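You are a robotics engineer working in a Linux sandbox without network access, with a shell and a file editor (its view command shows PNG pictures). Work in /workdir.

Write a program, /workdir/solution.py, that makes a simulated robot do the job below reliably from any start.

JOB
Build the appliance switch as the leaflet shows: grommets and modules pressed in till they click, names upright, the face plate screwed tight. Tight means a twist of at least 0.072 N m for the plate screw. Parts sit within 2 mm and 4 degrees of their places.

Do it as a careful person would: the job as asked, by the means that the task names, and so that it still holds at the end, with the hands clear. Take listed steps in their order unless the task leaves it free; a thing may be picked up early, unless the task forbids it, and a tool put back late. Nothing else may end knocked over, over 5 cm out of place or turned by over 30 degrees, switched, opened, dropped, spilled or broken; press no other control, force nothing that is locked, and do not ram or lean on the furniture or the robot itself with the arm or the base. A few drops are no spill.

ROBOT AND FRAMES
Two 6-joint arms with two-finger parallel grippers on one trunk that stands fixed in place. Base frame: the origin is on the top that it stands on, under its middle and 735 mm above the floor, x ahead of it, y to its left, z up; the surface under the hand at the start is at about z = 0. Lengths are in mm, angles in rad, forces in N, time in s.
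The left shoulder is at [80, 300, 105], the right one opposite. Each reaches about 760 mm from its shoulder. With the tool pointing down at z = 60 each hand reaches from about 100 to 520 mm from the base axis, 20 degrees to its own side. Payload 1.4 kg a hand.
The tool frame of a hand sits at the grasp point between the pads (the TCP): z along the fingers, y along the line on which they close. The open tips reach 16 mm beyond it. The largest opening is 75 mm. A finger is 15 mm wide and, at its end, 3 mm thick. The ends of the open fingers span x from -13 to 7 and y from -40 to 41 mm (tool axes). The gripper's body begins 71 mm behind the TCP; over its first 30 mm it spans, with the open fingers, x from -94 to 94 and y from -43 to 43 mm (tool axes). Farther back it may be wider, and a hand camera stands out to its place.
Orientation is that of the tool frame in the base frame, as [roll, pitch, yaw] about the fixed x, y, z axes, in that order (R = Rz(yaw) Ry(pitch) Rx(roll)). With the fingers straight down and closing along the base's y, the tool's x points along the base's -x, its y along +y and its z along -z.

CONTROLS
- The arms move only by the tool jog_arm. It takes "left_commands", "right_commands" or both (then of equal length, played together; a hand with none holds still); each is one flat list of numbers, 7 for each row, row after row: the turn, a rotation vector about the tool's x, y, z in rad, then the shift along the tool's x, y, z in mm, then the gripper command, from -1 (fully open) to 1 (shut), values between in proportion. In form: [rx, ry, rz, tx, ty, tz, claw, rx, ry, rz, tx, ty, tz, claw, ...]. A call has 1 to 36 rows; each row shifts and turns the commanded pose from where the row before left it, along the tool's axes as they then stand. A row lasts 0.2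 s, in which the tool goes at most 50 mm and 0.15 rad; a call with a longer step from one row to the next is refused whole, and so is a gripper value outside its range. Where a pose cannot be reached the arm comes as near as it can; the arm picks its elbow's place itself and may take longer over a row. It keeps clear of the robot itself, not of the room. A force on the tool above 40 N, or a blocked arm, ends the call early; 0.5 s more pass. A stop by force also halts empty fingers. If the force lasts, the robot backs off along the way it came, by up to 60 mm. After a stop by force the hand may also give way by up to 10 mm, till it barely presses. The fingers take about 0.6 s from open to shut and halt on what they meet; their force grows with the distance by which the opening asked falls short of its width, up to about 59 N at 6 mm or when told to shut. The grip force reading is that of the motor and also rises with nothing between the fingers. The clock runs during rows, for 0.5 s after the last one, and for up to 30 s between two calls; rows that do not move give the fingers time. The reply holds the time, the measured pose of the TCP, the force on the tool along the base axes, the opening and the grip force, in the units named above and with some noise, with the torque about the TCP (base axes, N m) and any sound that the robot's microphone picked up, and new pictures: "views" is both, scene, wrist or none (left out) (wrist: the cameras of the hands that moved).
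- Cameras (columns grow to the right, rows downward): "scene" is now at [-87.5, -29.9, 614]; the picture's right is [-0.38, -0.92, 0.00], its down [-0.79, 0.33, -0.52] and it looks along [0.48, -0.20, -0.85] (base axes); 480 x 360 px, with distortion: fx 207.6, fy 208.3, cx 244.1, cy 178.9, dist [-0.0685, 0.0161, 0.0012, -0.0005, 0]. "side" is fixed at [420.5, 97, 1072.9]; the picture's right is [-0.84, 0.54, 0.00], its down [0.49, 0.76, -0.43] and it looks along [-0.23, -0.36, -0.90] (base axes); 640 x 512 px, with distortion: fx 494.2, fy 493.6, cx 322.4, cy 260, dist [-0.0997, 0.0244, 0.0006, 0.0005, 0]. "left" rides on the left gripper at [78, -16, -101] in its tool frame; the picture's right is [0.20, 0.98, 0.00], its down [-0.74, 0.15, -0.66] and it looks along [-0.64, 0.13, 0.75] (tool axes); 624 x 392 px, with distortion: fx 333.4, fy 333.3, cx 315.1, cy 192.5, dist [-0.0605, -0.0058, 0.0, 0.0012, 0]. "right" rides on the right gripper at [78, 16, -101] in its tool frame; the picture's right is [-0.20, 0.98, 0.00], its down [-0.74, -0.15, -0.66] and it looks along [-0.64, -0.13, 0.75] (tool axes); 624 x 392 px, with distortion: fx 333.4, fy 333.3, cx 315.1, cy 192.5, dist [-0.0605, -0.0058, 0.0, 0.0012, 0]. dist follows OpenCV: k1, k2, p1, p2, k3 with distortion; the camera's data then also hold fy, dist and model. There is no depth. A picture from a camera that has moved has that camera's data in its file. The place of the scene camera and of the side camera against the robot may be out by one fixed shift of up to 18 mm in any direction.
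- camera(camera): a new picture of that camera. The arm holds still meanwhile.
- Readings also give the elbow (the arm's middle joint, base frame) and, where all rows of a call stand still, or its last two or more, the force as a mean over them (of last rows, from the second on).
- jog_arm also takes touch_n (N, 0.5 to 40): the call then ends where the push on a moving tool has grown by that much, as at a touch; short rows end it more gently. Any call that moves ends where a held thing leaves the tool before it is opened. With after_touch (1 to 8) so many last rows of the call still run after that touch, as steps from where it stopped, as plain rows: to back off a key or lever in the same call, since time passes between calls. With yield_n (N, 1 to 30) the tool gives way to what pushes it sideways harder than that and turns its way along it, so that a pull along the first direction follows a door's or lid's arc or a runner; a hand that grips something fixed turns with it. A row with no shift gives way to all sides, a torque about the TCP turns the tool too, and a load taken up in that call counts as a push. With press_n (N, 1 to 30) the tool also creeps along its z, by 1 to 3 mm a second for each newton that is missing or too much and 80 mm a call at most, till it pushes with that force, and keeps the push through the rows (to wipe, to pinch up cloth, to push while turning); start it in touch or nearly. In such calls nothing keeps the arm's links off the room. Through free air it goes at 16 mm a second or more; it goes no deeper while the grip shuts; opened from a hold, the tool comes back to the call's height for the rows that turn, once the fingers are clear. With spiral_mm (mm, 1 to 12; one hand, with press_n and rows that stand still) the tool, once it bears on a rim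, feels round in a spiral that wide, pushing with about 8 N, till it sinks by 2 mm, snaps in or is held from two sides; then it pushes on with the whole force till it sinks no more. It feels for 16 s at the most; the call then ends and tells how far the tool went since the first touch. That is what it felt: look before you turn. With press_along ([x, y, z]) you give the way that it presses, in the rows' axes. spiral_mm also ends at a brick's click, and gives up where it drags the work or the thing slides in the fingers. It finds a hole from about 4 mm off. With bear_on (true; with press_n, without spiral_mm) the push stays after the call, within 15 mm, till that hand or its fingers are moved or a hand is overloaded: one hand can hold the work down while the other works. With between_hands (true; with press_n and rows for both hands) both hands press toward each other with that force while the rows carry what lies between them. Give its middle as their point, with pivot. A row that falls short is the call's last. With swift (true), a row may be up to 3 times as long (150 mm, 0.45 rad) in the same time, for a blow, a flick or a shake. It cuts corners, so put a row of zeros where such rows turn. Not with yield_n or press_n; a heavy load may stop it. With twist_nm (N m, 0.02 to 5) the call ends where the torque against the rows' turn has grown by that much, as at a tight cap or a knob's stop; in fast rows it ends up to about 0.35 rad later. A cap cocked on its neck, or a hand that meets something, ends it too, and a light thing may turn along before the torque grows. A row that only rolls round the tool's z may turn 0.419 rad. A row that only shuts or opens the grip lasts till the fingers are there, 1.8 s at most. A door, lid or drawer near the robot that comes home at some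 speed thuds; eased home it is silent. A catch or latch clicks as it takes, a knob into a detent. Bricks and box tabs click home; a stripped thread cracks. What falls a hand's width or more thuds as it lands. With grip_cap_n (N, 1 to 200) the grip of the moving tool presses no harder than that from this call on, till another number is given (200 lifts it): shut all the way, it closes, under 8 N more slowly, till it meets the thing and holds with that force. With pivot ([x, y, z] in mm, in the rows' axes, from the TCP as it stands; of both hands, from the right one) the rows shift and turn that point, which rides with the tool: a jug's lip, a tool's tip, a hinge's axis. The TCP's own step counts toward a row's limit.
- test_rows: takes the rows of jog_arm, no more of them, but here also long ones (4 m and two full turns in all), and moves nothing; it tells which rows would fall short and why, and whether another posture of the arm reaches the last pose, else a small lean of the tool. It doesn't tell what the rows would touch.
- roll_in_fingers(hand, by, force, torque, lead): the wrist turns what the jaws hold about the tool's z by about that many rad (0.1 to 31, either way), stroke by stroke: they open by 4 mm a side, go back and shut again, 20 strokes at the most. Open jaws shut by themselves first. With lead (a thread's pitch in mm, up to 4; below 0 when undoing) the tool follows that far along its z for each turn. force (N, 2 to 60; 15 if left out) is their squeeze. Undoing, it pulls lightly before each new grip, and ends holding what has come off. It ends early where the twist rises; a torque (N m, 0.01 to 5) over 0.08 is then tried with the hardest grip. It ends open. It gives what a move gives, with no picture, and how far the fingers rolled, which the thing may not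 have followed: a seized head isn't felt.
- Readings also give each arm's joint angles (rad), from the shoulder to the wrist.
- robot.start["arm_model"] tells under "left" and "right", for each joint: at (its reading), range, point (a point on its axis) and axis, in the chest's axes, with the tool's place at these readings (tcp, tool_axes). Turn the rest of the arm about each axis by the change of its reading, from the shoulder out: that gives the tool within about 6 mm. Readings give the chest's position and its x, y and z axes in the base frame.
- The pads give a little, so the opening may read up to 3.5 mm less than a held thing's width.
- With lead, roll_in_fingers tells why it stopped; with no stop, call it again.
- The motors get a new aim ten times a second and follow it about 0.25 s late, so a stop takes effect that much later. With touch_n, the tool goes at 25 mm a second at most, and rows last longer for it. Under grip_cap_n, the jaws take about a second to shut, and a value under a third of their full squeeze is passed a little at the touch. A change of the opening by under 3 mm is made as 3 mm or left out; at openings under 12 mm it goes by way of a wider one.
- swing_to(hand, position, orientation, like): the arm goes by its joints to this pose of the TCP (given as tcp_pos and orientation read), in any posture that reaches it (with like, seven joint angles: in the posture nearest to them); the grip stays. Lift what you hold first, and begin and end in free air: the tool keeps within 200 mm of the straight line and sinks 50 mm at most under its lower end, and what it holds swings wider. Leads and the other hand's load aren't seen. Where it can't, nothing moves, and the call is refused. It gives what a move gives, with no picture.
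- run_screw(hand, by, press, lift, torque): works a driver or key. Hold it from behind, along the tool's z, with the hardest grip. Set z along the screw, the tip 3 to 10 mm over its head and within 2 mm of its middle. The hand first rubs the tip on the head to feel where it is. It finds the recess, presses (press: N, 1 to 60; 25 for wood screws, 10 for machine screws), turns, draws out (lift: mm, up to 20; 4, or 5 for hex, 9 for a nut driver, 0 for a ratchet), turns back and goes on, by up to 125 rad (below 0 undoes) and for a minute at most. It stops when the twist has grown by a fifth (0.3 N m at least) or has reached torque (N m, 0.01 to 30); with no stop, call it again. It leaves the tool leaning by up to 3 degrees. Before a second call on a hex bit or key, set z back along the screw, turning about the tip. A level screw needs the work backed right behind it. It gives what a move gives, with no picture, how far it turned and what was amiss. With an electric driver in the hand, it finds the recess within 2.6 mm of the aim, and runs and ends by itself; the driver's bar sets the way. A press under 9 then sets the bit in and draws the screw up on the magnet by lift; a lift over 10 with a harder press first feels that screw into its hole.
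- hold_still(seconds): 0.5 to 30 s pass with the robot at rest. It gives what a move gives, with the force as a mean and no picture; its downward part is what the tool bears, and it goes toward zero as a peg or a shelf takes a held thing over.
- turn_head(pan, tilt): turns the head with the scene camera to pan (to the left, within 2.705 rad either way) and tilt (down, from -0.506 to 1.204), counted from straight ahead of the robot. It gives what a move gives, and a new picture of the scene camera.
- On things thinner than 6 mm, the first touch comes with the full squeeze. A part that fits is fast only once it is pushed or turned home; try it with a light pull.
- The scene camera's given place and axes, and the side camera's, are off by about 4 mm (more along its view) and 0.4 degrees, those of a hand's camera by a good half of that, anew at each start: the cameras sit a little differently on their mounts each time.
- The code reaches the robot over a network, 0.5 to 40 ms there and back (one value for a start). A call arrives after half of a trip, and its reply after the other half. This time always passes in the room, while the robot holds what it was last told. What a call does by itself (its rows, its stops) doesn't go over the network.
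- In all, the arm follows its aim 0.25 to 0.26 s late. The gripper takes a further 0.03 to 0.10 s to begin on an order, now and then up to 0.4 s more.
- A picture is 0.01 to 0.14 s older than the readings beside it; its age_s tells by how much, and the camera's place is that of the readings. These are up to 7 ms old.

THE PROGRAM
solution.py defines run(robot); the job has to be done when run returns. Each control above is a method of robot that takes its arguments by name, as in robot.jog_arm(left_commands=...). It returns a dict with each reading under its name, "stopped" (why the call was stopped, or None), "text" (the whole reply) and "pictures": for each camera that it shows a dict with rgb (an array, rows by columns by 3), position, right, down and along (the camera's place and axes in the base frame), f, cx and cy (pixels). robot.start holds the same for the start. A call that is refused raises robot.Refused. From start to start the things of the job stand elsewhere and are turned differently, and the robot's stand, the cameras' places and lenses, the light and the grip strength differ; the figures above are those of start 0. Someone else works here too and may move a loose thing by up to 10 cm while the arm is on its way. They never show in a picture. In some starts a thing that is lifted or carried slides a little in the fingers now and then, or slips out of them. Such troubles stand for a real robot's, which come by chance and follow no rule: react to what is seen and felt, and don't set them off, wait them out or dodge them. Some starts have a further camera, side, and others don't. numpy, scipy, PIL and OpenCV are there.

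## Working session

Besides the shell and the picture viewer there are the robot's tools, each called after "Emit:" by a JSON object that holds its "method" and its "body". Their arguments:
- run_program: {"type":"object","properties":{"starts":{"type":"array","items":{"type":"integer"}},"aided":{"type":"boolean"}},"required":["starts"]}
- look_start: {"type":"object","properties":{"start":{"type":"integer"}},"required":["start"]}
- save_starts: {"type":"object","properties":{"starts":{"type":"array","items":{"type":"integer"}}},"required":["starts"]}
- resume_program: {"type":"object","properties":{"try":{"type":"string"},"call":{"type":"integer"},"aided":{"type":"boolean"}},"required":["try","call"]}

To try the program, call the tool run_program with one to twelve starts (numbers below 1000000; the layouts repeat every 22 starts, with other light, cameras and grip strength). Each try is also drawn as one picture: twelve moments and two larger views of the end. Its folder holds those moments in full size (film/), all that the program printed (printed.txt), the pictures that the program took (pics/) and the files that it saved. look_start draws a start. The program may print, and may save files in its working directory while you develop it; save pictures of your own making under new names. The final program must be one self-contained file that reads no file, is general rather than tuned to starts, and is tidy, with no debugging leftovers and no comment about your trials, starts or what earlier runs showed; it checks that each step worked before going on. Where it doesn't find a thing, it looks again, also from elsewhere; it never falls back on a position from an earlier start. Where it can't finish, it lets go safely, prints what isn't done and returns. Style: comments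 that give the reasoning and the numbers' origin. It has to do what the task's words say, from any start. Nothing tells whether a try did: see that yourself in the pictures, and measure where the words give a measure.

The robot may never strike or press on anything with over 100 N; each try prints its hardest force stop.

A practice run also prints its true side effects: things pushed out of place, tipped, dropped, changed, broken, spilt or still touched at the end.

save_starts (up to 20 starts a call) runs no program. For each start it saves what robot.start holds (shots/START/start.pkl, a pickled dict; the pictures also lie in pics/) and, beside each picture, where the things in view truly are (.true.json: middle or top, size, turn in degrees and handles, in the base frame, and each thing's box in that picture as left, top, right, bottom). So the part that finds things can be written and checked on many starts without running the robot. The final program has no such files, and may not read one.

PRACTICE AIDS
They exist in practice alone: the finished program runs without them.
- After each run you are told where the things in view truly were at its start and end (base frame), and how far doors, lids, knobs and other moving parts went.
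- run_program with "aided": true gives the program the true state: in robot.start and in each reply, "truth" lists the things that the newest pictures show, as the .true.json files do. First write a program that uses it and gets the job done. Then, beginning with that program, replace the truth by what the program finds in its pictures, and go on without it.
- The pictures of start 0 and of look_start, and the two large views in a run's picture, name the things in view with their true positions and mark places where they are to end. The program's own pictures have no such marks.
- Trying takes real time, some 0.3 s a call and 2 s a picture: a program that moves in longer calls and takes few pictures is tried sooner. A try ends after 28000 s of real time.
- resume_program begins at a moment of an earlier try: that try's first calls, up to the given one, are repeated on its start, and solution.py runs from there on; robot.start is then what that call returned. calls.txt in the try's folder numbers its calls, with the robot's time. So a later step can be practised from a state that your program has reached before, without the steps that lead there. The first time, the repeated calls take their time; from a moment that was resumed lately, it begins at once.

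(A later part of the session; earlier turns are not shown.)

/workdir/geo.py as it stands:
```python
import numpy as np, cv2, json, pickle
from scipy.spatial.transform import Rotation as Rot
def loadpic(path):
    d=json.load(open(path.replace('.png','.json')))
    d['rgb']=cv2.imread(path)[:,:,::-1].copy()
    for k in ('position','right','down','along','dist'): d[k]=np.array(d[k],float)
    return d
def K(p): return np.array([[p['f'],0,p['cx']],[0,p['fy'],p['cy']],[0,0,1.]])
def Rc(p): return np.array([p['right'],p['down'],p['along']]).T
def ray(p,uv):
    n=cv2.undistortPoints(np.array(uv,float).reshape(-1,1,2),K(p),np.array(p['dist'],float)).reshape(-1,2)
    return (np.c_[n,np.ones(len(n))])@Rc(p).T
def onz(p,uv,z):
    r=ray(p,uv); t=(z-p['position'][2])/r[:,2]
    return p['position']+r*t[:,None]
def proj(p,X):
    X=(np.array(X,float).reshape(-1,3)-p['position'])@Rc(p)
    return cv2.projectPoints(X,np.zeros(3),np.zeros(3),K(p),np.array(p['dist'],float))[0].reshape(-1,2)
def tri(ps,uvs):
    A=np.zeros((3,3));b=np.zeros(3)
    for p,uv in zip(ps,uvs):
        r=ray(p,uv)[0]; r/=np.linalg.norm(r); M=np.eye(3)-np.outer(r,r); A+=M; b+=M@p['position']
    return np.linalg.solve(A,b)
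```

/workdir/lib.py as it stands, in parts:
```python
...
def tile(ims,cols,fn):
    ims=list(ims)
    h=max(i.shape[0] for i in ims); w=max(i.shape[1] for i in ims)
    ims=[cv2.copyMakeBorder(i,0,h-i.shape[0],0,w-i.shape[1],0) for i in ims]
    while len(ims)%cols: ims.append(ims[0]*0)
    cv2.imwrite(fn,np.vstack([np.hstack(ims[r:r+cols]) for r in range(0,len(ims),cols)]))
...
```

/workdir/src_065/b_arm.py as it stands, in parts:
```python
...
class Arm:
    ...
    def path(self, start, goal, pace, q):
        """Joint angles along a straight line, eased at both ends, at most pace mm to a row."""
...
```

Emit:
{"method": "run_program", "body": {"starts": [164,165,166,167,168,169,170,171,172,173,174,175]}}

```text
start 164: the program ran to its end; ended at 1895 s after 975 calls; force stops 0; side effects: none; picture: runs/065_start164/film.png
truly, at the start (base frame, mm): grid yoke middle [169.0, -83.0, 22.0], turned -87.0 degrees; grid yoke middle [247.0, -79.0, 22.0], turned -87.0 degrees; face plate middle [374.0, -73.0, 22.0], turned -87.0 degrees; cable grommet middle [388.0, -456.0, 8.0], turned -105.0 degrees; cable grommet middle [389.0, -528.0, 8.0], turned -102.0 degrees; oven switch module middle [298.0, -515.0, 17.0], turned -58.0 degrees; hob switch module middle [169.0, -540.0, 17.0], turned -110.0 degrees; hood switch module middle [338.0, -675.0, 17.0], turned -103.0 degrees; boiling tap switch module middle [185.0, -420.0, 17.0], turned -109.0 degrees; fridge switch module middle [237.0, -579.0, 17.0], turned -121.0 degrees; freezer switch module middle [357.0, -604.0, 17.0], turned -73.0 degrees; dishwasher switch module middle [227.0, -484.0, 17.0], turned -88.0 degrees; wine cooler switch module middle [306.0, -442.0, 17.0],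 turned -89.0 degrees; leg socket middle [356.0, 243.0, 28.0], turned -90.0 degrees; levelling foot middle [465.0, 243.0, 21.0], turned -90.0 degrees; socket block middle [310.0, 243.0, 9.0], turned -90.0 degrees
truly, at the end (base frame, mm): grid yoke middle [322.0, -294.0, 52.0], turned -90.0 degrees; grid yoke middle [386.0, -294.0, 52.0], turned -90.0 degrees; face plate middle [354.0, -294.0, 64.0], turned -91.0 degrees; cable grommet middle [366.0, -266.0, 23.0], turned -165.0 degrees; cable grommet middle [366.0, -322.0, 23.0], turned 17.0 degrees; oven switch module middle [386.0, -253.0, 56.0], turned -90.0 degrees; hob switch module middle [386.0, -280.0, 56.0], turned -90.0 degrees; hood switch module middle [386.0, -307.0, 56.0], turned -90.0 degrees; boiling tap switch module middle [386.0, -334.0, 56.0], turned -90.0 degrees; fridge switch module middle [322.0, -254.0, 56.0], turned -90.0 degrees; freezer switch module middle [322.0, -281.0, 56.0], turned -91.0 degrees; dishwasher switch module middle [322.0, -308.0, 56.0], turned -90.0 degrees; wine cooler switch module middle [322.0, -335.0, 56.0], turned -91.0 degrees; leg socket middle [356.0, 243.0, 28.0], turned -90.0 degrees; levelling foot middle [465.0, 243.0, 21.0], turned -90.0 degrees; socket block middle [310.0, 243.0, 9.0], turned -90.0 degrees
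The switch is built.

start 165: the program ran to its end; ended at 1916 s after 969 calls; force stops 0; side effects: none; picture: runs/065_start165/film.png
truly, at the start (base frame, mm): grid yoke middle [187.0, -98.0, 22.0], turned -90.0 degrees; grid yoke middle [265.0, -99.0, 22.0], turned -90.0 degrees; face plate middle [392.0, -100.0, 22.0], turned -90.0 degrees; cable grommet middle [352.0, -447.0, 8.0], turned -85.0 degrees; cable grommet middle [392.0, -528.0, 8.0], turned -83.0 degrees; oven switch module middle [307.0, -511.0, 17.0], turned -77.0 degrees; hob switch module middle [256.0, -575.0, 17.0], turned -85.0 degrees; hood switch module middle [393.0, -592.0, 17.0], turned -103.0 degrees; boiling tap switch module middle [182.0, -467.0, 17.0], turned -78.0 degrees; fridge switch module middle [208.0, -647.0, 17.0], turned -94.0 degrees; freezer switch module middle [335.0, -571.0, 17.0], turned -101.0 degrees; dishwasher switch module middle [220.0, -517.0, 17.0], turned -80.0 degrees; wine cooler switch module middle [272.0, -445.0, 17.0], turned -82.0 degrees; leg socket middle [356.0, 243.0, 28.0], turned -90.0 degrees; levelling foot middle [465.0, 243.0, 21.0], turned -90.0 degrees; socket block middle [310.0, 243.0, 9.0], turned -90.0 degrees
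truly, at the end (base frame, mm): grid yoke middle [322.0, -293.0, 52.0], turned -90.0 degrees; grid yoke middle [386.0, -293.0, 52.0], turned -90.0 degrees; face plate middle [354.0, -294.0, 64.0], turned -90.0 degrees; cable grommet middle [365.0, -265.0, 23.0], turned -145.0 degrees; cable grommet middle [366.0, -321.0, 23.0], turned 39.0 degrees; oven switch module middle [386.0, -253.0, 56.0], turned -90.0 degrees; hob switch module middle [386.0, -280.0, 56.0], turned -90.0 degrees; hood switch module middle [386.0, -307.0, 56.0], turned -90.0 degrees; boiling tap switch module middle [386.0, -334.0, 56.0], turned -90.0 degrees; fridge switch module middle [322.0, -253.0, 56.0], turned -91.0 degrees; freezer switch module middle [322.0, -280.0, 56.0], turned -90.0 degrees; dishwasher switch module middle [322.0, -307.0, 56.0], turned -90.0 degrees; wine cooler switch module middle [322.0, -334.0, 56.0], turned -90.0 degrees; leg socket middle [356.0, 243.0, 28.0], turned -90.0 degrees; levelling foot middle [465.0, 243.0, 21.0], turned -90.0 degrees; socket block middle [310.0, 243.0, 9.0], turned -90.0 degrees
truly, parts that move: way bar (green end pushed in: it drives in; red: o slides from -5 (shut) to 5 (open) mm: 5 at the start, 5 to 5 on the way, 5 at the end
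The switch is built.

start 166: the program ran to its end; ended at 1097 s after 638 calls; force stops 0; side effects: none; picture: runs/065_start166/film.png
truly, at the start (base frame, mm): grid yoke middle [228.0, -92.0, 22.0], turned -89.0 degrees; grid yoke middle [306.0, -90.0, 22.0], turned -89.0 degrees; face plate middle [433.0, -87.0, 22.0], turned -89.0 degrees; cable grommet middle [398.0, -465.0, 8.0], turned -94.0 degrees; cable grommet middle [395.0, -511.0, 8.0], turned -94.0 degrees; oven switch module middle [198.0, -372.0, 17.0], turned -93.0 degrees; hob switch module middle [127.0, -530.0, 17.0], turned -81.0 degrees; hood switch module middle [354.0, -639.0, 17.0], turned -70.0 degrees; boiling tap switch module middle [182.0, -450.0, 17.0], turned -62.0 degrees; fridge switch module middle [216.0, -604.0, 17.0], turned -51.0 degrees; freezer switch module middle [337.0, -512.0, 17.0], turned -79.0 degrees; dishwasher switch module middle [292.0, -562.0, 17.0], turned -75.0 degrees; wine cooler switch module middle [311.0, -443.0, 17.0], turned -88.0 degrees; leg socket middle [356.0, 243.0, 28.0], turned -90.0 degrees; levelling foot middle [465.0, 243.0, 21.0], turned -90.0 degrees; socket block middle [310.0, 243.0, 9.0], turned -90.0 degrees
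truly, at the end (base frame, mm): grid yoke middle [334.0, -472.0, 51.0], turned -38.0 degrees; grid yoke middle [373.0, -421.0, 52.0], turned -37.0 degrees; face plate middle [433.0, -87.0, 22.0], turned -89.0 degrees; cable grommet middle [339.0, -420.0, 23.0], turned -101.0 degrees; cable grommet middle [383.0, -454.0, 23.0], turned 105.0 degrees; oven switch module middle [341.0, -396.0, 56.0], turned -36.0 degrees; hob switch module middle [363.0, -413.0, 56.0], turned -38.0 degrees; hood switch module middle [384.0, -429.0, 55.0], turned -38.0 degrees; boiling tap switch module middle [405.0, -446.0, 55.0], turned -38.0 degrees; fridge switch module middle [216.0, -604.0, 17.0], turned -51.0 degrees; freezer switch module middle [392.0, -594.0, 17.0], turned -65.0 degrees; dishwasher switch module middle [345.0, -480.0, 55.0], turned -38.0 degrees; wine cooler switch module middle [366.0, -497.0, 55.0], turned -38.0 degrees; plate screw middle [475.0, -528.0, 21.0], turned -88.0 degrees; leg socket middle [356.0, 243.0, 28.0], turned -90.0 degrees; levelling foot middle [465.0, 243.0, 21.0], turned -90.0 degrees
truly, parts that move: way bar (green end pushed in: it drives in; red: o slides from -5 (shut) to 5 (open) mm: 5 at the start, 5 to 5 on the way, 5 at the end; electric cross screwdriver shaft turns from 0 (shut) to 360 (open) degrees: -0 at the start, -41.6 to -0 on the way, -41.6 at the end
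right grommet: it is not home yet
freezer module: from close by, the module has another colour
freezer module: the module is not where it was seen
freezer module: it keeps standing on the rim
freezer module: the box is not to be found
freezer module: the box is not to be found
freezer module: the module is not where it was seen
freezer module: the fingers shut to 24.6 mm, which is no module
freezer module: the fingers shut to 24.9 mm, which is no module
freezer module: the module is not where it was seen
freezer module: the module is not where it was seen
freezer module: the module is not where it was seen
freezer module: the module is not where it was seen
Stopped: freezer module: given up. Not done: freezer module, fridge module, face plate, left screw, right screw, tightening.

start 167: the program ran to its end; ended at 2388 s after 1170 calls; force stops 0; side effects: none; picture: runs/065_start167/film.png
truly, at the start (base frame, mm): grid yoke middle [162.0, -90.0, 22.0], turned -87.0 degrees; grid yoke middle [240.0, -86.0, 22.0], turned -87.0 degrees; face plate middle [366.0, -81.0, 22.0], turned -87.0 degrees; cable grommet middle [340.0, -466.0, 8.0], turned -124.0 degrees; cable grommet middle [435.0, -510.0, 8.0], turned -122.0 degrees; oven switch module middle [336.0, -518.0, 17.0], turned -82.0 degrees; hob switch module middle [142.0, -519.0, 17.0], turned -64.0 degrees; hood switch module middle [318.0, -637.0, 17.0], turned -78.0 degrees; boiling tap switch module middle [183.0, -373.0, 17.0], turned -88.0 degrees; fridge switch module middle [191.0, -595.0, 17.0], turned -99.0 degrees; freezer switch module middle [294.0, -583.0, 17.0], turned -75.0 degrees; dishwasher switch module middle [279.0, -532.0, 17.0], turned -89.0 degrees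; wine cooler switch module middle [254.0, -480.0, 17.0], turned -114.0 degrees; leg socket middle [356.0, 243.0, 28.0], turned -90.0 degrees; levelling foot middle [465.0, 243.0, 21.0], turned -90.0 degrees; socket block middle [310.0, 243.0, 9.0], turned -90.0 degrees
truly, at the end (base frame, mm): grid yoke middle [322.0, -294.0, 52.0], turned -90.0 degrees; grid yoke middle [385.0, -294.0, 52.0], turned -90.0 degrees; face plate middle [354.0, -293.0, 64.0], turned -90.0 degrees; cable grommet middle [365.0, -265.0, 23.0], turned 176.0 degrees; cable grommet middle [366.0, -321.0, 23.0], turned -32.0 degrees; oven switch module middle [386.0, -253.0, 56.0], turned -91.0 degrees; hob switch module middle [386.0, -280.0, 56.0], turned -90.0 degrees; hood switch module middle [385.0, -307.0, 55.0], turned -91.0 degrees; boiling tap switch module middle [385.0, -334.0, 55.0], turned -90.0 degrees; fridge switch module middle [322.0, -253.0, 56.0], turned -91.0 degrees; freezer switch module middle [322.0, -280.0, 56.0], turned -91.0 degrees; dishwasher switch module middle [322.0, -307.0, 56.0], turned -91.0 degrees; wine cooler switch module middle [321.0, -334.0, 56.0], turned -91.0 degrees; leg socket middle [356.0, 243.0, 28.0], turned -90.0 degrees; levelling foot middle [465.0, 243.0, 21.0], turned -90.0 degrees; socket block middle [310.0, 243.0, 9.0], turned -90.0 degrees
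face plate: it is not home yet
The switch is built.

start 168: the program ran to its end; ended at 1822 s after 928 calls; force stops 0; side effects: none; picture: runs/065_start168/film.png
truly, at the start (base frame, mm): grid yoke middle [105.0, -62.0, 22.0], turned -98.0 degrees; grid yoke middle [182.0, -73.0, 22.0], turned -98.0 degrees; face plate middle [308.0, -92.0, 22.0], turned -98.0 degrees; cable grommet middle [390.0, -455.0, 8.0], turned -90.0 degrees; cable grommet middle [364.0, -508.0, 8.0], turned -81.0 degrees; oven switch module middle [311.0, -504.0, 17.0], turned -98.0 degrees; hob switch module middle [163.0, -523.0, 17.0], turned -67.0 degrees; hood switch module middle [325.0, -630.0, 17.0], turned -70.0 degrees; boiling tap switch module middle [172.0, -332.0, 17.0], turned -84.0 degrees; fridge switch module middle [148.0, -619.0, 17.0], turned -57.0 degrees; freezer switch module middle [246.0, -467.0, 17.0], turned -99.0 degrees; dishwasher switch module middle [186.0, -399.0, 17.0], turned -99.0 degrees; wine cooler switch module middle [328.0, -446.0, 17.0], turned -88.0 degrees; leg socket middle [356.0, 243.0, 28.0], turned -90.0 degrees; levelling foot middle [465.0, 243.0, 21.0], turned -90.0 degrees; socket block middle [310.0, 243.0, 9.0], turned -90.0 degrees
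truly, at the end (base frame, mm): grid yoke middle [322.0, -294.0, 52.0], turned -90.0 degrees; grid yoke middle [386.0, -294.0, 52.0], turned -90.0 degrees; face plate middle [354.0, -294.0, 64.0], turned -90.0 degrees; cable grommet middle [366.0, -266.0, 23.0], turned -150.0 degrees; cable grommet middle [366.0, -322.0, 23.0], turned 9.0 degrees; oven switch module middle [386.0, -253.0, 56.0], turned -90.0 degrees; hob switch module middle [386.0, -280.0, 56.0], turned -90.0 degrees; hood switch module middle [386.0, -307.0, 56.0], turned -90.0 degrees; boiling tap switch module middle [386.0, -334.0, 56.0], turned -90.0 degrees; fridge switch module middle [322.0, -253.0, 56.0], turned -91.0 degrees; freezer switch module middle [322.0, -280.0, 56.0], turned -91.0 degrees; dishwasher switch module middle [322.0, -307.0, 56.0], turned -90.0 degrees; wine cooler switch module middle [322.0, -334.0, 56.0], turned -91.0 degrees; leg socket middle [356.0, 243.0, 28.0], turned -90.0 degrees; levelling foot middle [465.0, 243.0, 21.0], turned -90.0 degrees; socket block middle [310.0, 243.0, 9.0], turned -90.0 degrees
truly, parts that move: way bar (green end pushed in: it drives in; red: o slides from -5 (shut) to 5 (open) mm: 5 at the start, 5 to 5 on the way, 5 at the end; electric cross screwdriver shaft turns from 0 (shut) to 360 (open) degrees: -0 at the start, -0 to -0 on the way, -0 at the end
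tap module: the module is not where it was seen
face plate: stopped in row 18 (right hand): the held thing left the tool; the commanded pose is now the measured one
The switch is built.

start 169: the program ran to its end; ended at 2000 s after 1000 calls; force stops 0; side effects: none; picture: runs/065_start169/film.png
truly, at the start (base frame, mm): grid yoke middle [111.0, -110.0, 22.0], turned -84.0 degrees; grid yoke middle [188.0, -102.0, 22.0], turned -84.0 degrees; face plate middle [315.0, -89.0, 22.0], turned -84.0 degrees; cable grommet middle [343.0, -452.0, 8.0], turned -102.0 degrees; cable grommet middle [378.0, -515.0, 8.0], turned -57.0 degrees; oven switch module middle [316.0, -501.0, 17.0], turned -84.0 degrees; hob switch module middle [180.0, -590.0, 17.0], turned -105.0 degrees; hood switch module middle [277.0, -665.0, 17.0], turned -88.0 degrees; boiling tap switch module middle [202.0, -362.0, 17.0], turned -94.0 degrees; fridge switch module middle [113.0, -583.0, 17.0], turned -108.0 degrees; freezer switch module middle [177.0, -486.0, 17.0], turned -90.0 degrees; dishwasher switch module middle [290.0, -557.0, 17.0], turned -111.0 degrees; wine cooler switch module middle [284.0, -443.0, 17.0], turned -93.0 degrees; leg socket middle [356.0, 243.0, 28.0], turned -90.0 degrees; levelling foot middle [465.0, 243.0, 21.0], turned -90.0 degrees; socket block middle [310.0, 243.0, 9.0], turned -90.0 degrees
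truly, at the end (base frame, mm): grid yoke middle [321.0, -294.0, 52.0], turned -90.0 degrees; grid yoke middle [386.0, -294.0, 52.0], turned -90.0 degrees; face plate middle [354.0, -294.0, 64.0], turned -90.0 degrees; cable grommet middle [365.0, -266.0, 23.0], turned -162.0 degrees; cable grommet middle [366.0, -322.0, 23.0], turned 34.0 degrees; oven switch module middle [386.0, -254.0, 56.0], turned -90.0 degrees; hob switch module middle [386.0, -281.0, 56.0], turned -91.0 degrees; hood switch module middle [386.0, -308.0, 56.0], turned -90.0 degrees; boiling tap switch module middle [386.0, -335.0, 56.0], turned -91.0 degrees; fridge switch module middle [321.0, -254.0, 56.0], turned -91.0 degrees; freezer switch module middle [321.0, -281.0, 56.0], turned -90.0 degrees; dishwasher switch module middle [321.0, -308.0, 56.0], turned -91.0 degrees; wine cooler switch module middle [321.0, -335.0, 55.0], turned -90.0 degrees; leg socket middle [356.0, 243.0, 28.0], turned -90.0 degrees; levelling foot middle [465.0, 243.0, 21.0], turned -90.0 degrees; socket block middle [310.0, 243.0, 9.0], turned -90.0 degrees
The switch is built.

start 170: the program ran to its end; ended at 1857 s after 935 calls; force stops 0; side effects: none; picture: runs/065_start170/film.png
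truly, at the start (base frame, mm): grid yoke middle [179.0, -84.0, 22.0], turned -92.0 degrees; grid yoke middle [257.0, -87.0, 22.0], turned -92.0 degrees; face plate middle [384.0, -91.0, 22.0], turned -92.0 degrees; cable grommet middle [386.0, -453.0, 8.0], turned -100.0 degrees; cable grommet middle [390.0, -513.0, 8.0], turned -90.0 degrees; oven switch module middle [295.0, -518.0, 17.0], turned -82.0 degrees; hob switch module middle [177.0, -494.0, 17.0], turned -55.0 degrees; hood switch module middle [197.0, -561.0, 17.0], turned -85.0 degrees; boiling tap switch module middle [186.0, -401.0, 17.0], turned -68.0 degrees; fridge switch module middle [375.0, -611.0, 17.0], turned -79.0 degrees; freezer switch module middle [382.0, -559.0, 17.0], turned -92.0 degrees; dishwasher switch module middle [256.0, -467.0, 17.0], turned -77.0 degrees; wine cooler switch module middle [328.0, -472.0, 17.0], turned -102.0 degrees; leg socket middle [356.0, 243.0, 28.0], turned -90.0 degrees; levelling foot middle [465.0, 243.0, 21.0], turned -90.0 degrees; socket block middle [310.0, 243.0, 9.0], turned -90.0 degrees
truly, at the end (base frame, mm): grid yoke middle [321.0, -294.0, 52.0], turned -90.0 degrees; grid yoke middle [385.0, -294.0, 52.0], turned -90.0 degrees; face plate middle [353.0, -294.0, 64.0], turned -90.0 degrees; cable grommet middle [365.0, -266.0, 23.0], turned -160.0 degrees; cable grommet middle [365.0, -322.0, 23.0], turned -29.0 degrees; oven switch module middle [385.0, -253.0, 55.0], turned -90.0 degrees; hob switch module middle [385.0, -280.0, 56.0], turned -90.0 degrees; hood switch module middle [385.0, -307.0, 56.0], turned -90.0 degrees; boiling tap switch module middle [384.0, -334.0, 55.0], turned -90.0 degrees; fridge switch module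 middle [321.0, -253.0, 56.0], turned -91.0 degrees; freezer switch module middle [321.0, -280.0, 55.0], turned -91.0 degrees; dishwasher switch module middle [321.0, -307.0, 55.0], turned -91.0 degrees; wine cooler switch module middle [321.0, -334.0, 55.0], turned -90.0 degrees; leg socket middle [356.0, 243.0, 28.0], turned -90.0 degrees; levelling foot middle [465.0, 243.0, 21.0], turned -90.0 degrees; socket block middle [310.0, 243.0, 9.0], turned -90.0 degrees
truly, parts that move: electric cross screwdriver shaft turns from 0 (shut) to 360 (open) degrees: -0 at the start, -0 to -0 on the way, -0 at the end; way bar (green end pushed in: it drives in; red: o slides from -5 (shut) to 5 (open) mm: 5 at the start, 5 to 5 on the way, 5 at the end
The switch is built.

start 171: the program ran to its end; ended at 1934 s after 995 calls; force stops 0; side effects: none; picture: runs/065_start171/film.png
truly, at the start (base frame, mm): grid yoke middle [152.0, -59.0, 22.0], turned -100.0 degrees; grid yoke middle [229.0, -72.0, 22.0], turned -100.0 degrees; face plate middle [354.0, -93.0, 22.0], turned -100.0 degrees; cable grommet middle [290.0, -454.0, 8.0], turned -89.0 degrees; cable grommet middle [366.0, -451.0, 8.0], turned -103.0 degrees; oven switch module middle [297.0, -510.0, 17.0], turned -106.0 degrees; hob switch module middle [190.0, -555.0, 17.0], turned -92.0 degrees; hood switch module middle [402.0, -612.0, 17.0], turned -88.0 degrees; boiling tap switch module middle [183.0, -369.0, 17.0], turned -100.0 degrees; fridge switch module middle [160.0, -615.0, 17.0], turned -125.0 degrees; freezer switch module middle [412.0, -562.0, 17.0], turned -55.0 degrees; dishwasher switch module middle [184.0, -479.0, 17.0], turned -88.0 degrees; wine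 cooler switch module middle [201.0, -420.0, 17.0], turned -89.0 degrees; plate screw middle [500.0, -505.0, 21.0], turned -109.0 degrees; leg socket middle [356.0, 243.0, 28.0], turned -90.0 degrees; levelling foot middle [465.0, 243.0, 21.0], turned -90.0 degrees
truly, at the end (base frame, mm): grid yoke middle [321.0, -294.0, 52.0], turned -90.0 degrees; grid yoke middle [386.0, -294.0, 52.0], turned -90.0 degrees; face plate middle [353.0, -294.0, 64.0], turned -90.0 degrees; cable grommet middle [366.0, -322.0, 23.0], turned 32.0 degrees; cable grommet middle [365.0, -266.0, 23.0], turned -163.0 degrees; oven switch module middle [385.0, -253.0, 56.0], turned -90.0 degrees; hob switch module middle [385.0, -280.0, 56.0], turned -91.0 degrees; hood switch module middle [385.0, -307.0, 55.0], turned -90.0 degrees; boiling tap switch module middle [386.0, -334.0, 55.0], turned -90.0 degrees; fridge switch module middle [321.0, -253.0, 56.0], turned -90.0 degrees; freezer switch module middle [321.0, -280.0, 56.0], turned -90.0 degrees; dishwasher switch module middle [321.0, -307.0, 56.0], turned -91.0 degrees; wine cooler switch module middle [321.0, -334.0, 55.0], turned -90.0 degrees; leg socket middle [356.0, 243.0, 28.0], turned -90.0 degrees; levelling foot middle [465.0, 243.0, 21.0], turned -90.0 degrees; socket block middle [310.0, 243.0, 9.0], turned -90.0 degrees
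truly, parts that move: way bar (green end pushed in: it drives in; red: o slides from -5 (shut) to 5 (open) mm: 5 at the start, 5 to 5 on the way, 5 at the end; electric cross screwdriver shaft turns from 0 (shut) to 360 (open) degrees: -0 at the start, -0 to -0 on the way, -0 at the end
The switch is built.

start 172: the program ran to its end; ended at 1917 s after 1023 calls; force stops 0; side effects: none; picture: runs/065_start172/film.png
truly, at the start (base frame, mm): grid yoke middle [191.0, -99.0, 22.0], turned -91.0 degrees; grid yoke middle [269.0, -100.0, 22.0], turned -91.0 degrees; face plate middle [396.0, -102.0, 22.0], turned -91.0 degrees; cable grommet middle [385.0, -457.0, 8.0], turned -93.0 degrees; cable grommet middle [399.0, -515.0, 8.0], turned -61.0 degrees; oven switch module middle [334.0, -508.0, 17.0], turned -105.0 degrees; hob switch module middle [178.0, -585.0, 17.0], turned -53.0 degrees; hood switch module middle [411.0, -567.0, 17.0], turned -98.0 degrees; boiling tap switch module middle [160.0, -353.0, 17.0], turned -103.0 degrees; fridge switch module middle [253.0, -623.0, 17.0], turned -80.0 degrees; freezer switch module middle [400.0, -612.0, 17.0], turned -97.0 degrees; dishwasher switch module middle [196.0, -409.0, 17.0], turned -119.0 degrees; wine cooler switch module middle [290.0, -456.0, 17.0], turned -69.0 degrees; plate screw middle [458.0, -495.0, 21.0], turned -96.0 degrees; leg socket middle [356.0, 243.0, 28.0], turned -90.0 degrees; levelling foot middle [465.0, 243.0, 21.0], turned -90.0 degrees
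truly, at the end (base frame, mm): grid yoke middle [322.0, -294.0, 52.0], turned -90.0 degrees; grid yoke middle [386.0, -294.0, 52.0], turned -90.0 degrees; face plate middle [353.0, -294.0, 64.0], turned -91.0 degrees; cable grommet middle [366.0, -266.0, 23.0], turned -152.0 degrees; cable grommet middle [366.0, -322.0, 23.0], turned 59.0 degrees; oven switch module middle [386.0, -253.0, 56.0], turned -91.0 degrees; hob switch module middle [386.0, -280.0, 56.0], turned -91.0 degrees; hood switch module middle [386.0, -307.0, 56.0], turned -90.0 degrees; boiling tap switch module middle [386.0, -334.0, 56.0], turned -90.0 degrees; fridge switch module middle [322.0, -253.0, 56.0], turned -91.0 degrees; freezer switch module middle [322.0, -280.0, 56.0], turned -91.0 degrees; dishwasher switch module middle [322.0, -307.0, 56.0], turned -91.0 degrees; wine cooler switch module middle [322.0, -334.0, 56.0], turned -90.0 degrees; leg socket middle [356.0, 243.0, 28.0], turned -90.0 degrees; levelling foot middle [465.0, 243.0, 21.0], turned -90.0 degrees; socket block middle [310.0, 243.0, 9.0], turned -90.0 degrees
truly, parts that move: way bar (green end pushed in: it drives in; red: o slides from -5 (shut) to 5 (open) mm: 5 at the start, 5 to 5 on the way, 5 at the end; electric cross screwdriver shaft turns from 0 (shut) to 360 (open) degrees: -0 at the start, -0 to -0 on the way, -0 at the end
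The switch is built.

start 173: the program ran to its end; ended at 2016 s after 1036 calls; force stops 0; side effects: none; picture: runs/065_start173/film.png
truly, at the start (base frame, mm): grid yoke middle [182.0, -102.0, 22.0], turned -90.0 degrees; grid yoke middle [260.0, -102.0, 22.0], turned -90.0 degrees; face plate middle [387.0, -103.0, 22.0], turned -90.0 degrees; cable grommet middle [354.0, -448.0, 8.0], turned -115.0 degrees; cable grommet middle [384.0, -521.0, 8.0], turned -107.0 degrees; oven switch module middle [296.0, -503.0, 17.0], turned -90.0 degrees; hob switch module middle [134.0, -477.0, 17.0], turned -61.0 degrees; hood switch module middle [319.0, -669.0, 17.0], turned -72.0 degrees; boiling tap switch module middle [181.0, -356.0, 17.0], turned -62.0 degrees; fridge switch module middle [197.0, -620.0, 17.0], turned -92.0 degrees; freezer switch module middle [364.0, -597.0, 17.0], turned -55.0 degrees; dishwasher switch module middle [299.0, -581.0, 17.0], turned -74.0 degrees; wine cooler switch module middle [225.0, -445.0, 17.0], turned -124.0 degrees; leg socket middle [356.0, 243.0, 28.0], turned -90.0 degrees; levelling foot middle [465.0, 243.0, 21.0], turned -90.0 degrees; socket block middle [310.0, 243.0, 9.0], turned -90.0 degrees
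truly, at the end (base frame, mm): grid yoke middle [322.0, -294.0, 52.0], turned -90.0 degrees; grid yoke middle [386.0, -294.0, 52.0], turned -90.0 degrees; face plate middle [354.0, -294.0, 64.0], turned -90.0 degrees; cable grommet middle [366.0, -266.0, 23.0], turned -174.0 degrees; cable grommet middle [366.0, -322.0, 23.0], turned 14.0 degrees; oven switch module middle [386.0, -254.0, 56.0], turned -90.0 degrees; hob switch module middle [386.0, -281.0, 55.0], turned -91.0 degrees; hood switch module middle [386.0, -308.0, 55.0], turned -90.0 degrees; boiling tap switch module middle [386.0, -335.0, 56.0], turned -91.0 degrees; fridge switch module middle [322.0, -254.0, 56.0], turned -90.0 degrees; freezer switch module middle [322.0, -281.0, 56.0], turned -91.0 degrees; dishwasher switch module middle [322.0, -308.0, 56.0], turned -91.0 degrees; wine cooler switch module middle [322.0, -335.0, 56.0], turned -90.0 degrees; leg socket middle [356.0, 243.0, 28.0], turned -90.0 degrees; levelling foot middle [465.0, 243.0, 21.0], turned -90.0 degrees; socket block middle [310.0, 243.0, 9.0], turned -90.0 degrees
truly, parts that move: way bar (green end pushed in: it drives in; red: o slides from -5 (shut) to 5 (open) mm: 5 at the start, 5 to 5 on the way, 5 at the end; electric cross screwdriver shaft turns from 0 (shut) to 360 (open) degrees: -0 at the start, -0 to -0 on the way, -0 at the end
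hood module: the module is not where it was seen
The switch is built.

start 174: the program ran to its end; ended at 2122 s after 1045 calls; force stops 0; side effects: none; picture: runs/065_start174/film.png
truly, at the start (base frame, mm): grid yoke middle [175.0, -88.0, 22.0], turned -90.0 degrees; grid yoke middle [253.0, -89.0, 22.0], turned -90.0 degrees; face plate middle [380.0, -90.0, 22.0], turned -90.0 degrees; cable grommet middle [429.0, -449.0, 8.0], turned -112.0 degrees; cable grommet middle [425.0, -506.0, 8.0], turned -115.0 degrees; oven switch module middle [187.0, -419.0, 17.0], turned -90.0 degrees; hob switch module middle [182.0, -543.0, 17.0], turned -102.0 degrees; hood switch module middle [302.0, -652.0, 17.0], turned -104.0 degrees; boiling tap switch module middle [233.0, -470.0, 17.0], turned -90.0 degrees; fridge switch module middle [143.0, -593.0, 17.0], turned -107.0 degrees; freezer switch module middle [308.0, -516.0, 17.0], turned -104.0 degrees; dishwasher switch module middle [117.0, -418.0, 17.0], turned -105.0 degrees; wine cooler switch module middle [305.0, -440.0, 17.0], turned -94.0 degrees; leg socket middle [356.0, 243.0, 28.0], turned -90.0 degrees; levelling foot middle [465.0, 243.0, 21.0], turned -90.0 degrees; socket block middle [310.0, 243.0, 9.0], turned -90.0 degrees
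truly, at the end (base frame, mm): grid yoke middle [322.0, -294.0, 52.0], turned -90.0 degrees; grid yoke middle [386.0, -294.0, 52.0], turned -90.0 degrees; face plate middle [354.0, -295.0, 64.0], turned -90.0 degrees; cable grommet middle [366.0, -266.0, 23.0], turned -172.0 degrees; cable grommet middle [366.0, -322.0, 23.0], turned -25.0 degrees; oven switch module middle [386.0, -253.0, 56.0], turned -90.0 degrees; hob switch module middle [386.0, -280.0, 56.0], turned -91.0 degrees; hood switch module middle [386.0, -307.0, 56.0], turned -90.0 degrees; boiling tap switch module middle [386.0, -334.0, 55.0], turned -90.0 degrees; fridge switch module middle [322.0, -253.0, 56.0], turned -90.0 degrees; freezer switch module middle [322.0, -280.0, 55.0], turned -91.0 degrees; dishwasher switch module middle [322.0, -307.0, 56.0], turned -90.0 degrees; wine cooler switch module middle [322.0, -334.0, 55.0], turned -90.0 degrees; leg socket middle [356.0, 243.0, 28.0], turned -90.0 degrees; levelling foot middle [465.0, 243.0, 21.0], turned -90.0 degrees; socket block middle [310.0, 243.0, 9.0], turned -90.0 degrees
truly, parts that move: way bar (green end pushed in: it drives in; red: o slides from -5 (shut) to 5 (open) mm: 5 at the start, 5 to 5 on the way, 5 at the end; electric cross screwdriver shaft turns from 0 (shut) to 360 (open) degrees: -0 at the start, -0 to -0 on the way, -0 at the end
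The switch is built.

start 175: the program ran to its end; ended at 2065 s after 1063 calls; force stops 0; side effects: none; picture: runs/065_start175/film.png
truly, at the start (base frame, mm): grid yoke middle [128.0, -94.0, 22.0], turned -87.0 degrees; grid yoke middle [206.0, -90.0, 22.0], turned -87.0 degrees; face plate middle [333.0, -83.0, 22.0], turned -87.0 degrees; cable grommet middle [415.0, -440.0, 8.0], turned -94.0 degrees; cable grommet middle [420.0, -524.0, 8.0], turned -67.0 degrees; oven switch module middle [339.0, -512.0, 17.0], turned -87.0 degrees; hob switch module middle [157.0, -478.0, 17.0], turned -86.0 degrees; hood switch module middle [341.0, -658.0, 17.0], turned -100.0 degrees; boiling tap switch module middle [163.0, -405.0, 17.0], turned -68.0 degrees; fridge switch module middle [190.0, -560.0, 17.0], turned -107.0 degrees; freezer switch module middle [273.0, -575.0, 17.0], turned -103.0 degrees; dishwasher switch module middle [244.0, -473.0, 17.0], turned -58.0 degrees; wine cooler switch module middle [335.0, -463.0, 17.0], turned -80.0 degrees; leg socket middle [356.0, 243.0, 28.0], turned -90.0 degrees; levelling foot middle [465.0, 243.0, 21.0], turned -90.0 degrees; socket block middle [310.0, 243.0, 9.0], turned -90.0 degrees
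truly, at the end (base frame, mm): grid yoke middle [322.0, -294.0, 52.0], turned -90.0 degrees; grid yoke middle [385.0, -294.0, 52.0], turned -90.0 degrees; face plate middle [353.0, -294.0, 64.0], turned -89.0 degrees; cable grommet middle [365.0, -266.0, 23.0], turned -154.0 degrees; cable grommet middle [365.0, -322.0, 23.0], turned 52.0 degrees; oven switch module middle [385.0, -253.0, 56.0], turned -90.0 degrees; hob switch module middle [385.0, -280.0, 56.0], turned -90.0 degrees; hood switch module middle [385.0, -307.0, 56.0], turned -91.0 degrees; boiling tap switch module middle [385.0, -334.0, 55.0], turned -90.0 degrees; fridge switch module middle [321.0, -253.0, 56.0], turned -91.0 degrees; freezer switch module middle [322.0, -280.0, 55.0], turned -90.0 degrees; dishwasher switch module middle [322.0, -307.0, 56.0], turned -91.0 degrees; wine cooler switch module middle [322.0, -334.0, 56.0], turned -90.0 degrees; leg socket middle [356.0, 243.0, 28.0], turned -90.0 degrees; levelling foot middle [465.0, 243.0, 21.0], turned -90.0 degrees; socket block middle [310.0, 243.0, 9.0], turned -90.0 degrees
truly, parts that move: way bar (green end pushed in: it drives in; red: o slides from -5 (shut) to 5 (open) mm: 5 at the start, 5 to 5 on the way, 5 at the end; electric cross screwdriver shaft turns from 0 (shut) to 360 (open) degrees: -0 at the start, -0 to -0 on the way, -0 at the end
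The switch is built.
```

View /workdir/runs/065_start166/film.png

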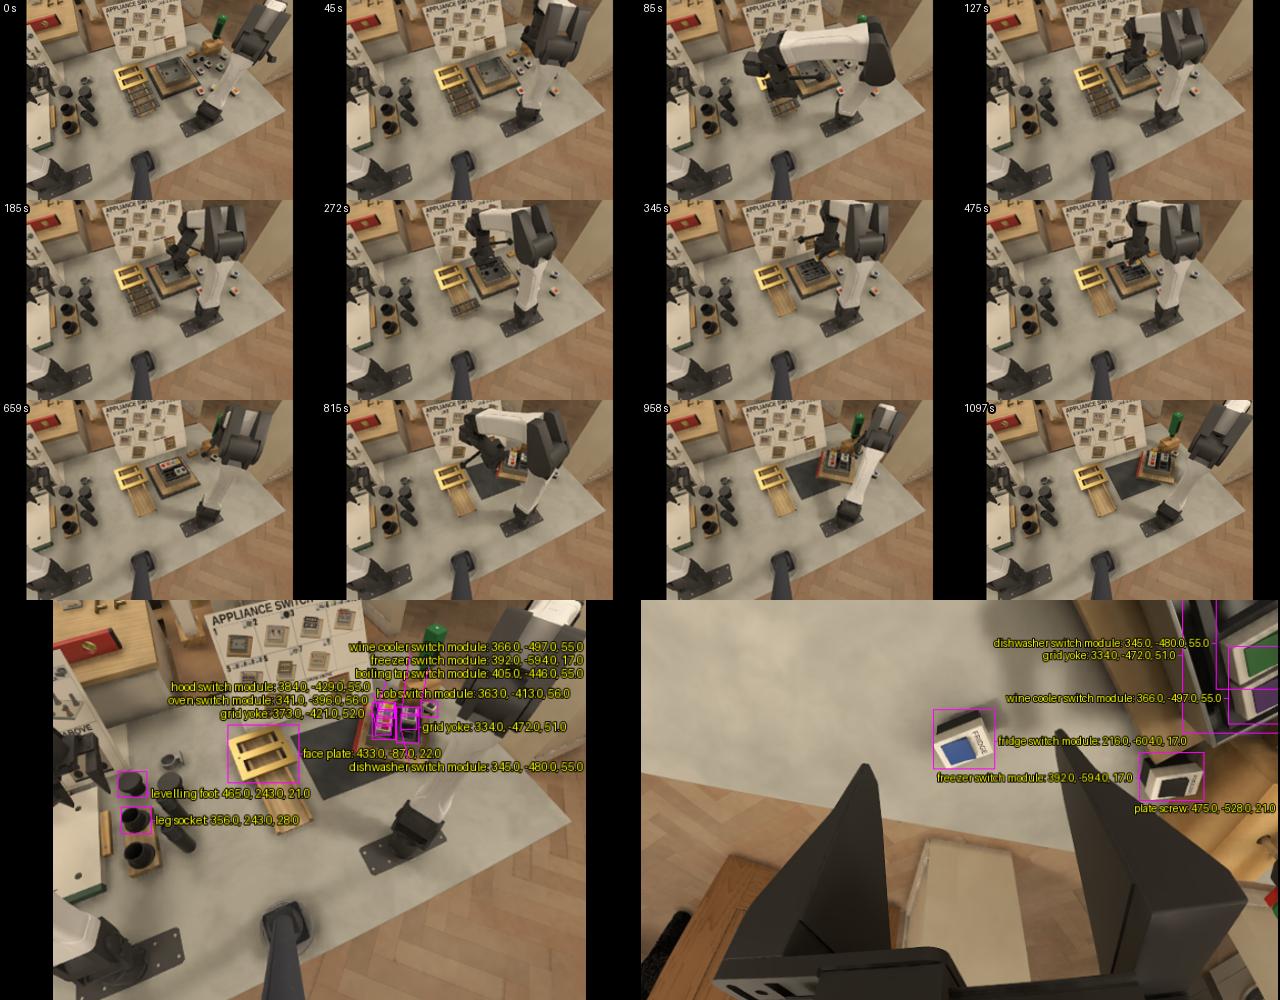

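```bash
cd /workdir; ls runs/065_start166 runs/065_start166/film; ls runs/065_start166/pics | grep png | tail -75 | tr '\n' ' '; sed -n 440,640p runs/065_start166/calls.txt | cut -c1-60 | awk '{printf "%s %s %s | ", $1,$2,$4}'
```

```text
runs/065_start166:
calls.txt
film
film.png
pics
printed.txt
solution.py

runs/065_start166/film:
00_0s.png
01_45s.png
02_85s.png
03_127s.png
04_185s.png
05_272s.png
06_345s.png
07_475s.png
08_659s.png
09_815s.png
10_958s.png
11_1097s.png
397_right.png 399_right.png 401_right.png 405_right.png 412_right.png 414_right.png 425_right.png 428_right.png 431_right.png 435_right.png 437_right.png 439_right.png 442_right.png 444_right.png 457_right.png 459_right.png 464_right.png 470_right.png 472_right.png 479_right.png 483_right.png 485_right.png 489_right.png 493_right.png 500_right.png 502_right.png 504_right.png 510_right.png 512_right.png 514_right.png 516_right.png 521_right.png 523_right.png 525_right.png 527_right.png 529_right.png 535_right.png 538_right.png 540_right.png 542_right.png 544_right.png 549_right.png 551_right.png 557_right.png 559_right.png 561_right.png 565_right.png 567_right.png 573_right.png 575_right.png 577_right.png 588_right.png 591_right.png 596_right.png 598_right.png 605_right.png 611_right.png 617_right.png 625_right.png 627_right.png 634_right.png 640_right.png 646_right.png 654_right.png 656_right.png 658_right.png 663_right.png 665_right.png 667_right.png 669_right.png 674_right.png 680_right.png 682_right.png 684_right.png 686_right.png 440 685.0 jog_arm | 441 687.7 jog_arm | 442 690.5 jog_arm | 443 690.5 camera | 444 695.8 jog_arm | 445 698.5 jog_arm | 446 698.5 camera | 447 703.7 jog_arm | 448 706.5 jog_arm | 449 709.2 jog_arm | 450 712.0 jog_arm | 451 714.7 jog_arm | 452 717.5 jog_arm | 453 717.5 camera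 | 454 721.8 jog_arm | 455 721.8 camera | 456 725.5 jog_arm | 457 725.6 camera | 458 729.2 jog_arm | 459 730.2 jog_arm | 460 730.9 swing_to | 461 732.6 jog_arm | 462 732.7 camera | 463 738.5 jog_arm | 464 738.5 camera | 465 742.7 jog_arm | 466 742.8 camera | 467 746.6 jog_arm | 468 746.6 camera | 469 750.4 jog_arm | 470 751.3 jog_arm | 471 752.1 swing_to | 472 753.8 jog_arm | 473 753.9 camera | 474 757.2 jog_arm | 475 757.2 camera | 476 762.3 jog_arm | 477 762.3 camera | 478 766.7 jog_arm | 479 766.7 camera | 480 770.7 jog_arm | 481 770.7 camera | 482 774.3 jog_arm | 483 775.2 jog_arm | 484 776.0 swing_to | 485 777.7 jog_arm | 486 777.8 camera | 487 781.0 jog_arm | 488 783.8 jog_arm | 489 783.9 camera | 490 789.2 jog_arm | 491 789.2 camera | 492 791.1 jog_arm | 493 791.2 camera | 494 795.1 jog_arm | 495 795.1 camera | 496 798.9 jog_arm | 497 799.9 jog_arm | 498 800.6 swing_to | 499 805.4 jog_arm | 500 805.4 camera | 501 810.8 jog_arm | 502 810.8 camera | 503 814.5 jog_arm | 504 815.4 jog_arm | 505 816.2 swing_to | 506 821.8 jog_arm | 507 821.9 camera | 508 827.5 jog_arm | 509 827.5 camera | 510 836.5 jog_arm | 511 836.5 camera | 512 838.6 swing_to | 513 846.4 jog_arm | 514 847.9 jog_arm | 515 847.9 camera | 516 853.3 jog_arm | 517 853.4 camera | 518 857.2 jog_arm | 519 858.1 jog_arm | 520 858.9 swing_to | 521 864.4 jog_arm | 522 864.4 camera | 523 870.0 jog_arm | 524 870.0 camera | 525 878.8 jog_arm | 526 878.9 camera | 527 881.0 swing_to | 528 888.8 jog_arm | 529 890.5 jog_arm | 530 892.1 jog_arm | 531 894.2 jog_arm | 532 895.2 jog_arm | 533 896.3 jog_arm | 534 897.7 jog_arm | 535 898.4 swing_to | 536 902.4 jog_arm | 537 902.4 camera | 538 909.8 jog_arm | 539 909.8 camera | 540 911.3 jog_arm | 541 912.2 jog_arm | 542 913.0 swing_to | 543 922.7 jog_arm | 544 922.8 camera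 | 545 929.0 jog_arm | 546 929.0 camera | 547 930.6 jog_arm | 548 932.3 jog_arm | 549 934.1 jog_arm | 550 935.8 jog_arm | 551 937.6 jog_arm | 552 939.3 jog_arm | 553 939.3 camera | 554 941.1 jog_arm | 555 942.9 jog_arm | 556 944.6 jog_arm | 557 946.4 jog_arm | 558 948.1 jog_arm | 559 948.1 camera | 560 949.9 jog_arm | 561 951.7 jog_arm | 562 953.4 jog_arm | 563 955.2 jog_arm | 564 956.9 jog_arm | 565 956.9 camera | 566 958.1 jog_arm | 567 959.1 jog_arm | 568 960.2 jog_arm | 569 961.4 jog_arm | 570 962.1 swing_to | 571 971.1 jog_arm | 572 971.1 camera | 573 976.9 jog_arm | 574 977.0 camera | 575 978.6 jog_arm | 576 979.9 jog_arm | 577 981.2 jog_arm | 578 982.4 jog_arm | 579 983.5 jog_arm | 580 984.7 jog_arm | 581 984.7 camera | 582 985.9 jog_arm | 583 987.1 jog_arm | 584 988.2 jog_arm | 585 989.4 jog_arm | 586 990.5 jog_arm | 587 990.5 camera | 588 991.7 jog_arm | 589 992.9 jog_arm | 590 994.0 jog_arm | 591 995.1 jog_arm | 592 996.3 jog_arm | 593 996.3 camera | 594 997.3 jog_arm | 595 998.2 jog_arm | 596 999.4 jog_arm | 597 1000.7 jog_arm | 598 1001.5 swing_to | 599 1010.4 jog_arm | 600 1010.4 camera | 601 1021.5 jog_arm | 602 1021.5 camera | 603 1022.9 jog_arm | 604 1022.9 camera | 605 1024.4 jog_arm | 606 1025.7 jog_arm | 607 1026.5 swing_to | 608 1030.7 jog_arm | 609 1030.7 camera | 610 1033.7 jog_arm | 611 1033.7 camera | 612 1044.5 jog_arm | 613 1044.5 camera | 614 1050.9 jog_arm | 615 1050.9 camera | 616 1052.3 jog_arm | 617 1053.5 jog_arm | 618 1054.2 swing_to | 619 1061.4 jog_arm | 620 1061.4 camera | 621 1062.8 jog_arm | 622 1063.8 jog_arm | 623 1064.5 swing_to | 624 1068.3 jog_arm | 625 1068.3 camera | 626 1071.0 jog_arm | 627 1071.1 camera | 628 1081.2 jog_arm | 629 1081.2 camera | 630 1086.6 jog_arm | 631 1086.6 camera | 632 1088.0 jog_arm | 633 1089.2 jog_arm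 | 634 1089.9 swing_to | 635 1091.1 jog_arm | 636 1091.8 jog_arm | 637 1092.6 swing_to | 638 1096.5 jog_arm | 
```

```bash
cd /workdir && sed -n 395,462p runs/065_start166/calls.txt | awk '{printf "%s %s %s | ", $1,$2,$4}'; python - <<'E'
import cv2,glob,os,numpy as np,json
from lib import tile
d='runs/065_start166'
fs=sorted(glob.glob(d+'/pics/*_right.png'),key=lambda f:int(os.path.basename(f).split('_')[0]))
cams=[l.split() for l in open(d+'/calls.txt') if 'camera' in l]
fs=fs[-len(cams):]
ims=[]
for f,c in zip(fs,cams):
    if 655<float(c[1])<835:
        im=cv2.imread(f); j=json.load(open(f[:-4]+'.json')); print(c[0],c[1],os.path.basename(f),j.get('position'))
        cv2.putText(im,f'{c[0]} {c[1]}',(5,25),0,.8,(0,255,255),2); ims.append(cv2.resize(im,None,fx=.64,fy=.64,interpolation=cv2.INTER_AREA))
tile(ims,5,'v/a.png')
E
```

```text
395 603.9 camera | 396 606.8 jog_arm | 397 609.5 jog_arm | 398 609.5 camera | 399 611.4 jog_arm | 400 611.5 camera | 401 615.2 jog_arm | 402 616.3 jog_arm | 403 617.5 jog_arm | 404 618.6 jog_arm | 405 619.7 jog_arm | 406 620.9 jog_arm | 407 621.8 jog_arm | 408 623.0 jog_arm | 409 623.9 jog_arm | 410 624.7 swing_to | 411 633.7 jog_arm | 412 633.8 camera | 413 639.6 jog_arm | 414 639.6 camera | 415 640.8 jog_arm | 416 642.0 jog_arm | 417 642.7 swing_to | 418 647.4 jog_arm | 419 647.4 camera | 420 648.8 jog_arm | 421 649.8 jog_arm | 422 650.5 swing_to | 423 658.9 jog_arm | 424 659.0 camera | 425 665.2 jog_arm | 426 665.2 camera | 427 666.9 jog_arm | 428 667.8 jog_arm | 429 668.7 jog_arm | 430 669.7 jog_arm | 431 670.6 jog_arm | 432 671.6 jog_arm | 433 671.6 camera | 434 673.1 jog_arm | 435 674.4 jog_arm | 436 675.2 swing_to | 437 675.2 camera | 438 681.6 jog_arm | 439 681.7 camera | 440 685.0 jog_arm | 441 687.7 jog_arm | 442 690.5 jog_arm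 | 443 690.5 camera | 444 695.8 jog_arm | 445 698.5 jog_arm | 446 698.5 camera | 447 703.7 jog_arm | 448 706.5 jog_arm | 449 709.2 jog_arm | 450 712.0 jog_arm | 451 714.7 jog_arm | 452 717.5 jog_arm | 453 717.5 camera | 454 721.8 jog_arm | 455 721.8 camera | 456 725.5 jog_arm | 457 725.6 camera | 458 729.2 jog_arm | 459 730.2 jog_arm | 460 730.9 swing_to | 461 732.6 jog_arm | 462 732.7 camera | 424 659.0 470_right.png [309.6, -461.9, 124.4]
426 665.2 472_right.png [311.3, -463.1, 98.8]
433 671.6 479_right.png [310.2, -460.7, 79.5]
437 675.2 483_right.png [309.1, -459.1, 104.6]
439 681.7 485_right.png [327.1, -142.8, 146.1]
443 690.5 489_right.png [326.8, -143.0, 141.3]
446 698.5 493_right.png [325.5, -143.6, 140.2]
453 717.5 500_right.png [326.3, -144.4, 142.0]
455 721.8 502_right.png [327.8, -144.0, 132.1]
457 725.6 504_right.png [328.0, -142.7, 132.3]
462 732.7 510_right.png [327.6, -144.5, 145.7]
464 738.5 512_right.png [326.2, -143.8, 144.2]
466 742.8 514_right.png [327.3, -143.3, 134.9]
468 746.6 516_right.png [328.1, -142.3, 134.7]
473 753.9 521_right.png [328.0, -145.4, 147.6]
475 757.2 523_right.png [326.2, -144.4, 145.8]
477 762.3 525_right.png [326.0, -143.6, 146.2]
479 766.7 527_right.png [326.7, -143.5, 135.5]
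481 770.7 529_right.png [327.0, -142.7, 135.0]
486 777.8 535_right.png [327.2, -146.2, 150.0]
489 783.9 538_right.png [327.6, -147.5, 145.7]
491 789.2 540_right.png [326.3, -147.5, 145.6]
493 791.2 542_right.png [328.6, -147.3, 137.1]
495 795.1 544_right.png [329.0, -145.9, 137.0]
500 805.4 549_right.png [310.2, -462.0, 132.0]
502 810.8 551_right.png [327.9, -142.2, 142.6]
507 821.9 557_right.png [163.8, -286.0, 248.9]
509 827.5 559_right.png [303.3, -275.2, 252.4]
```

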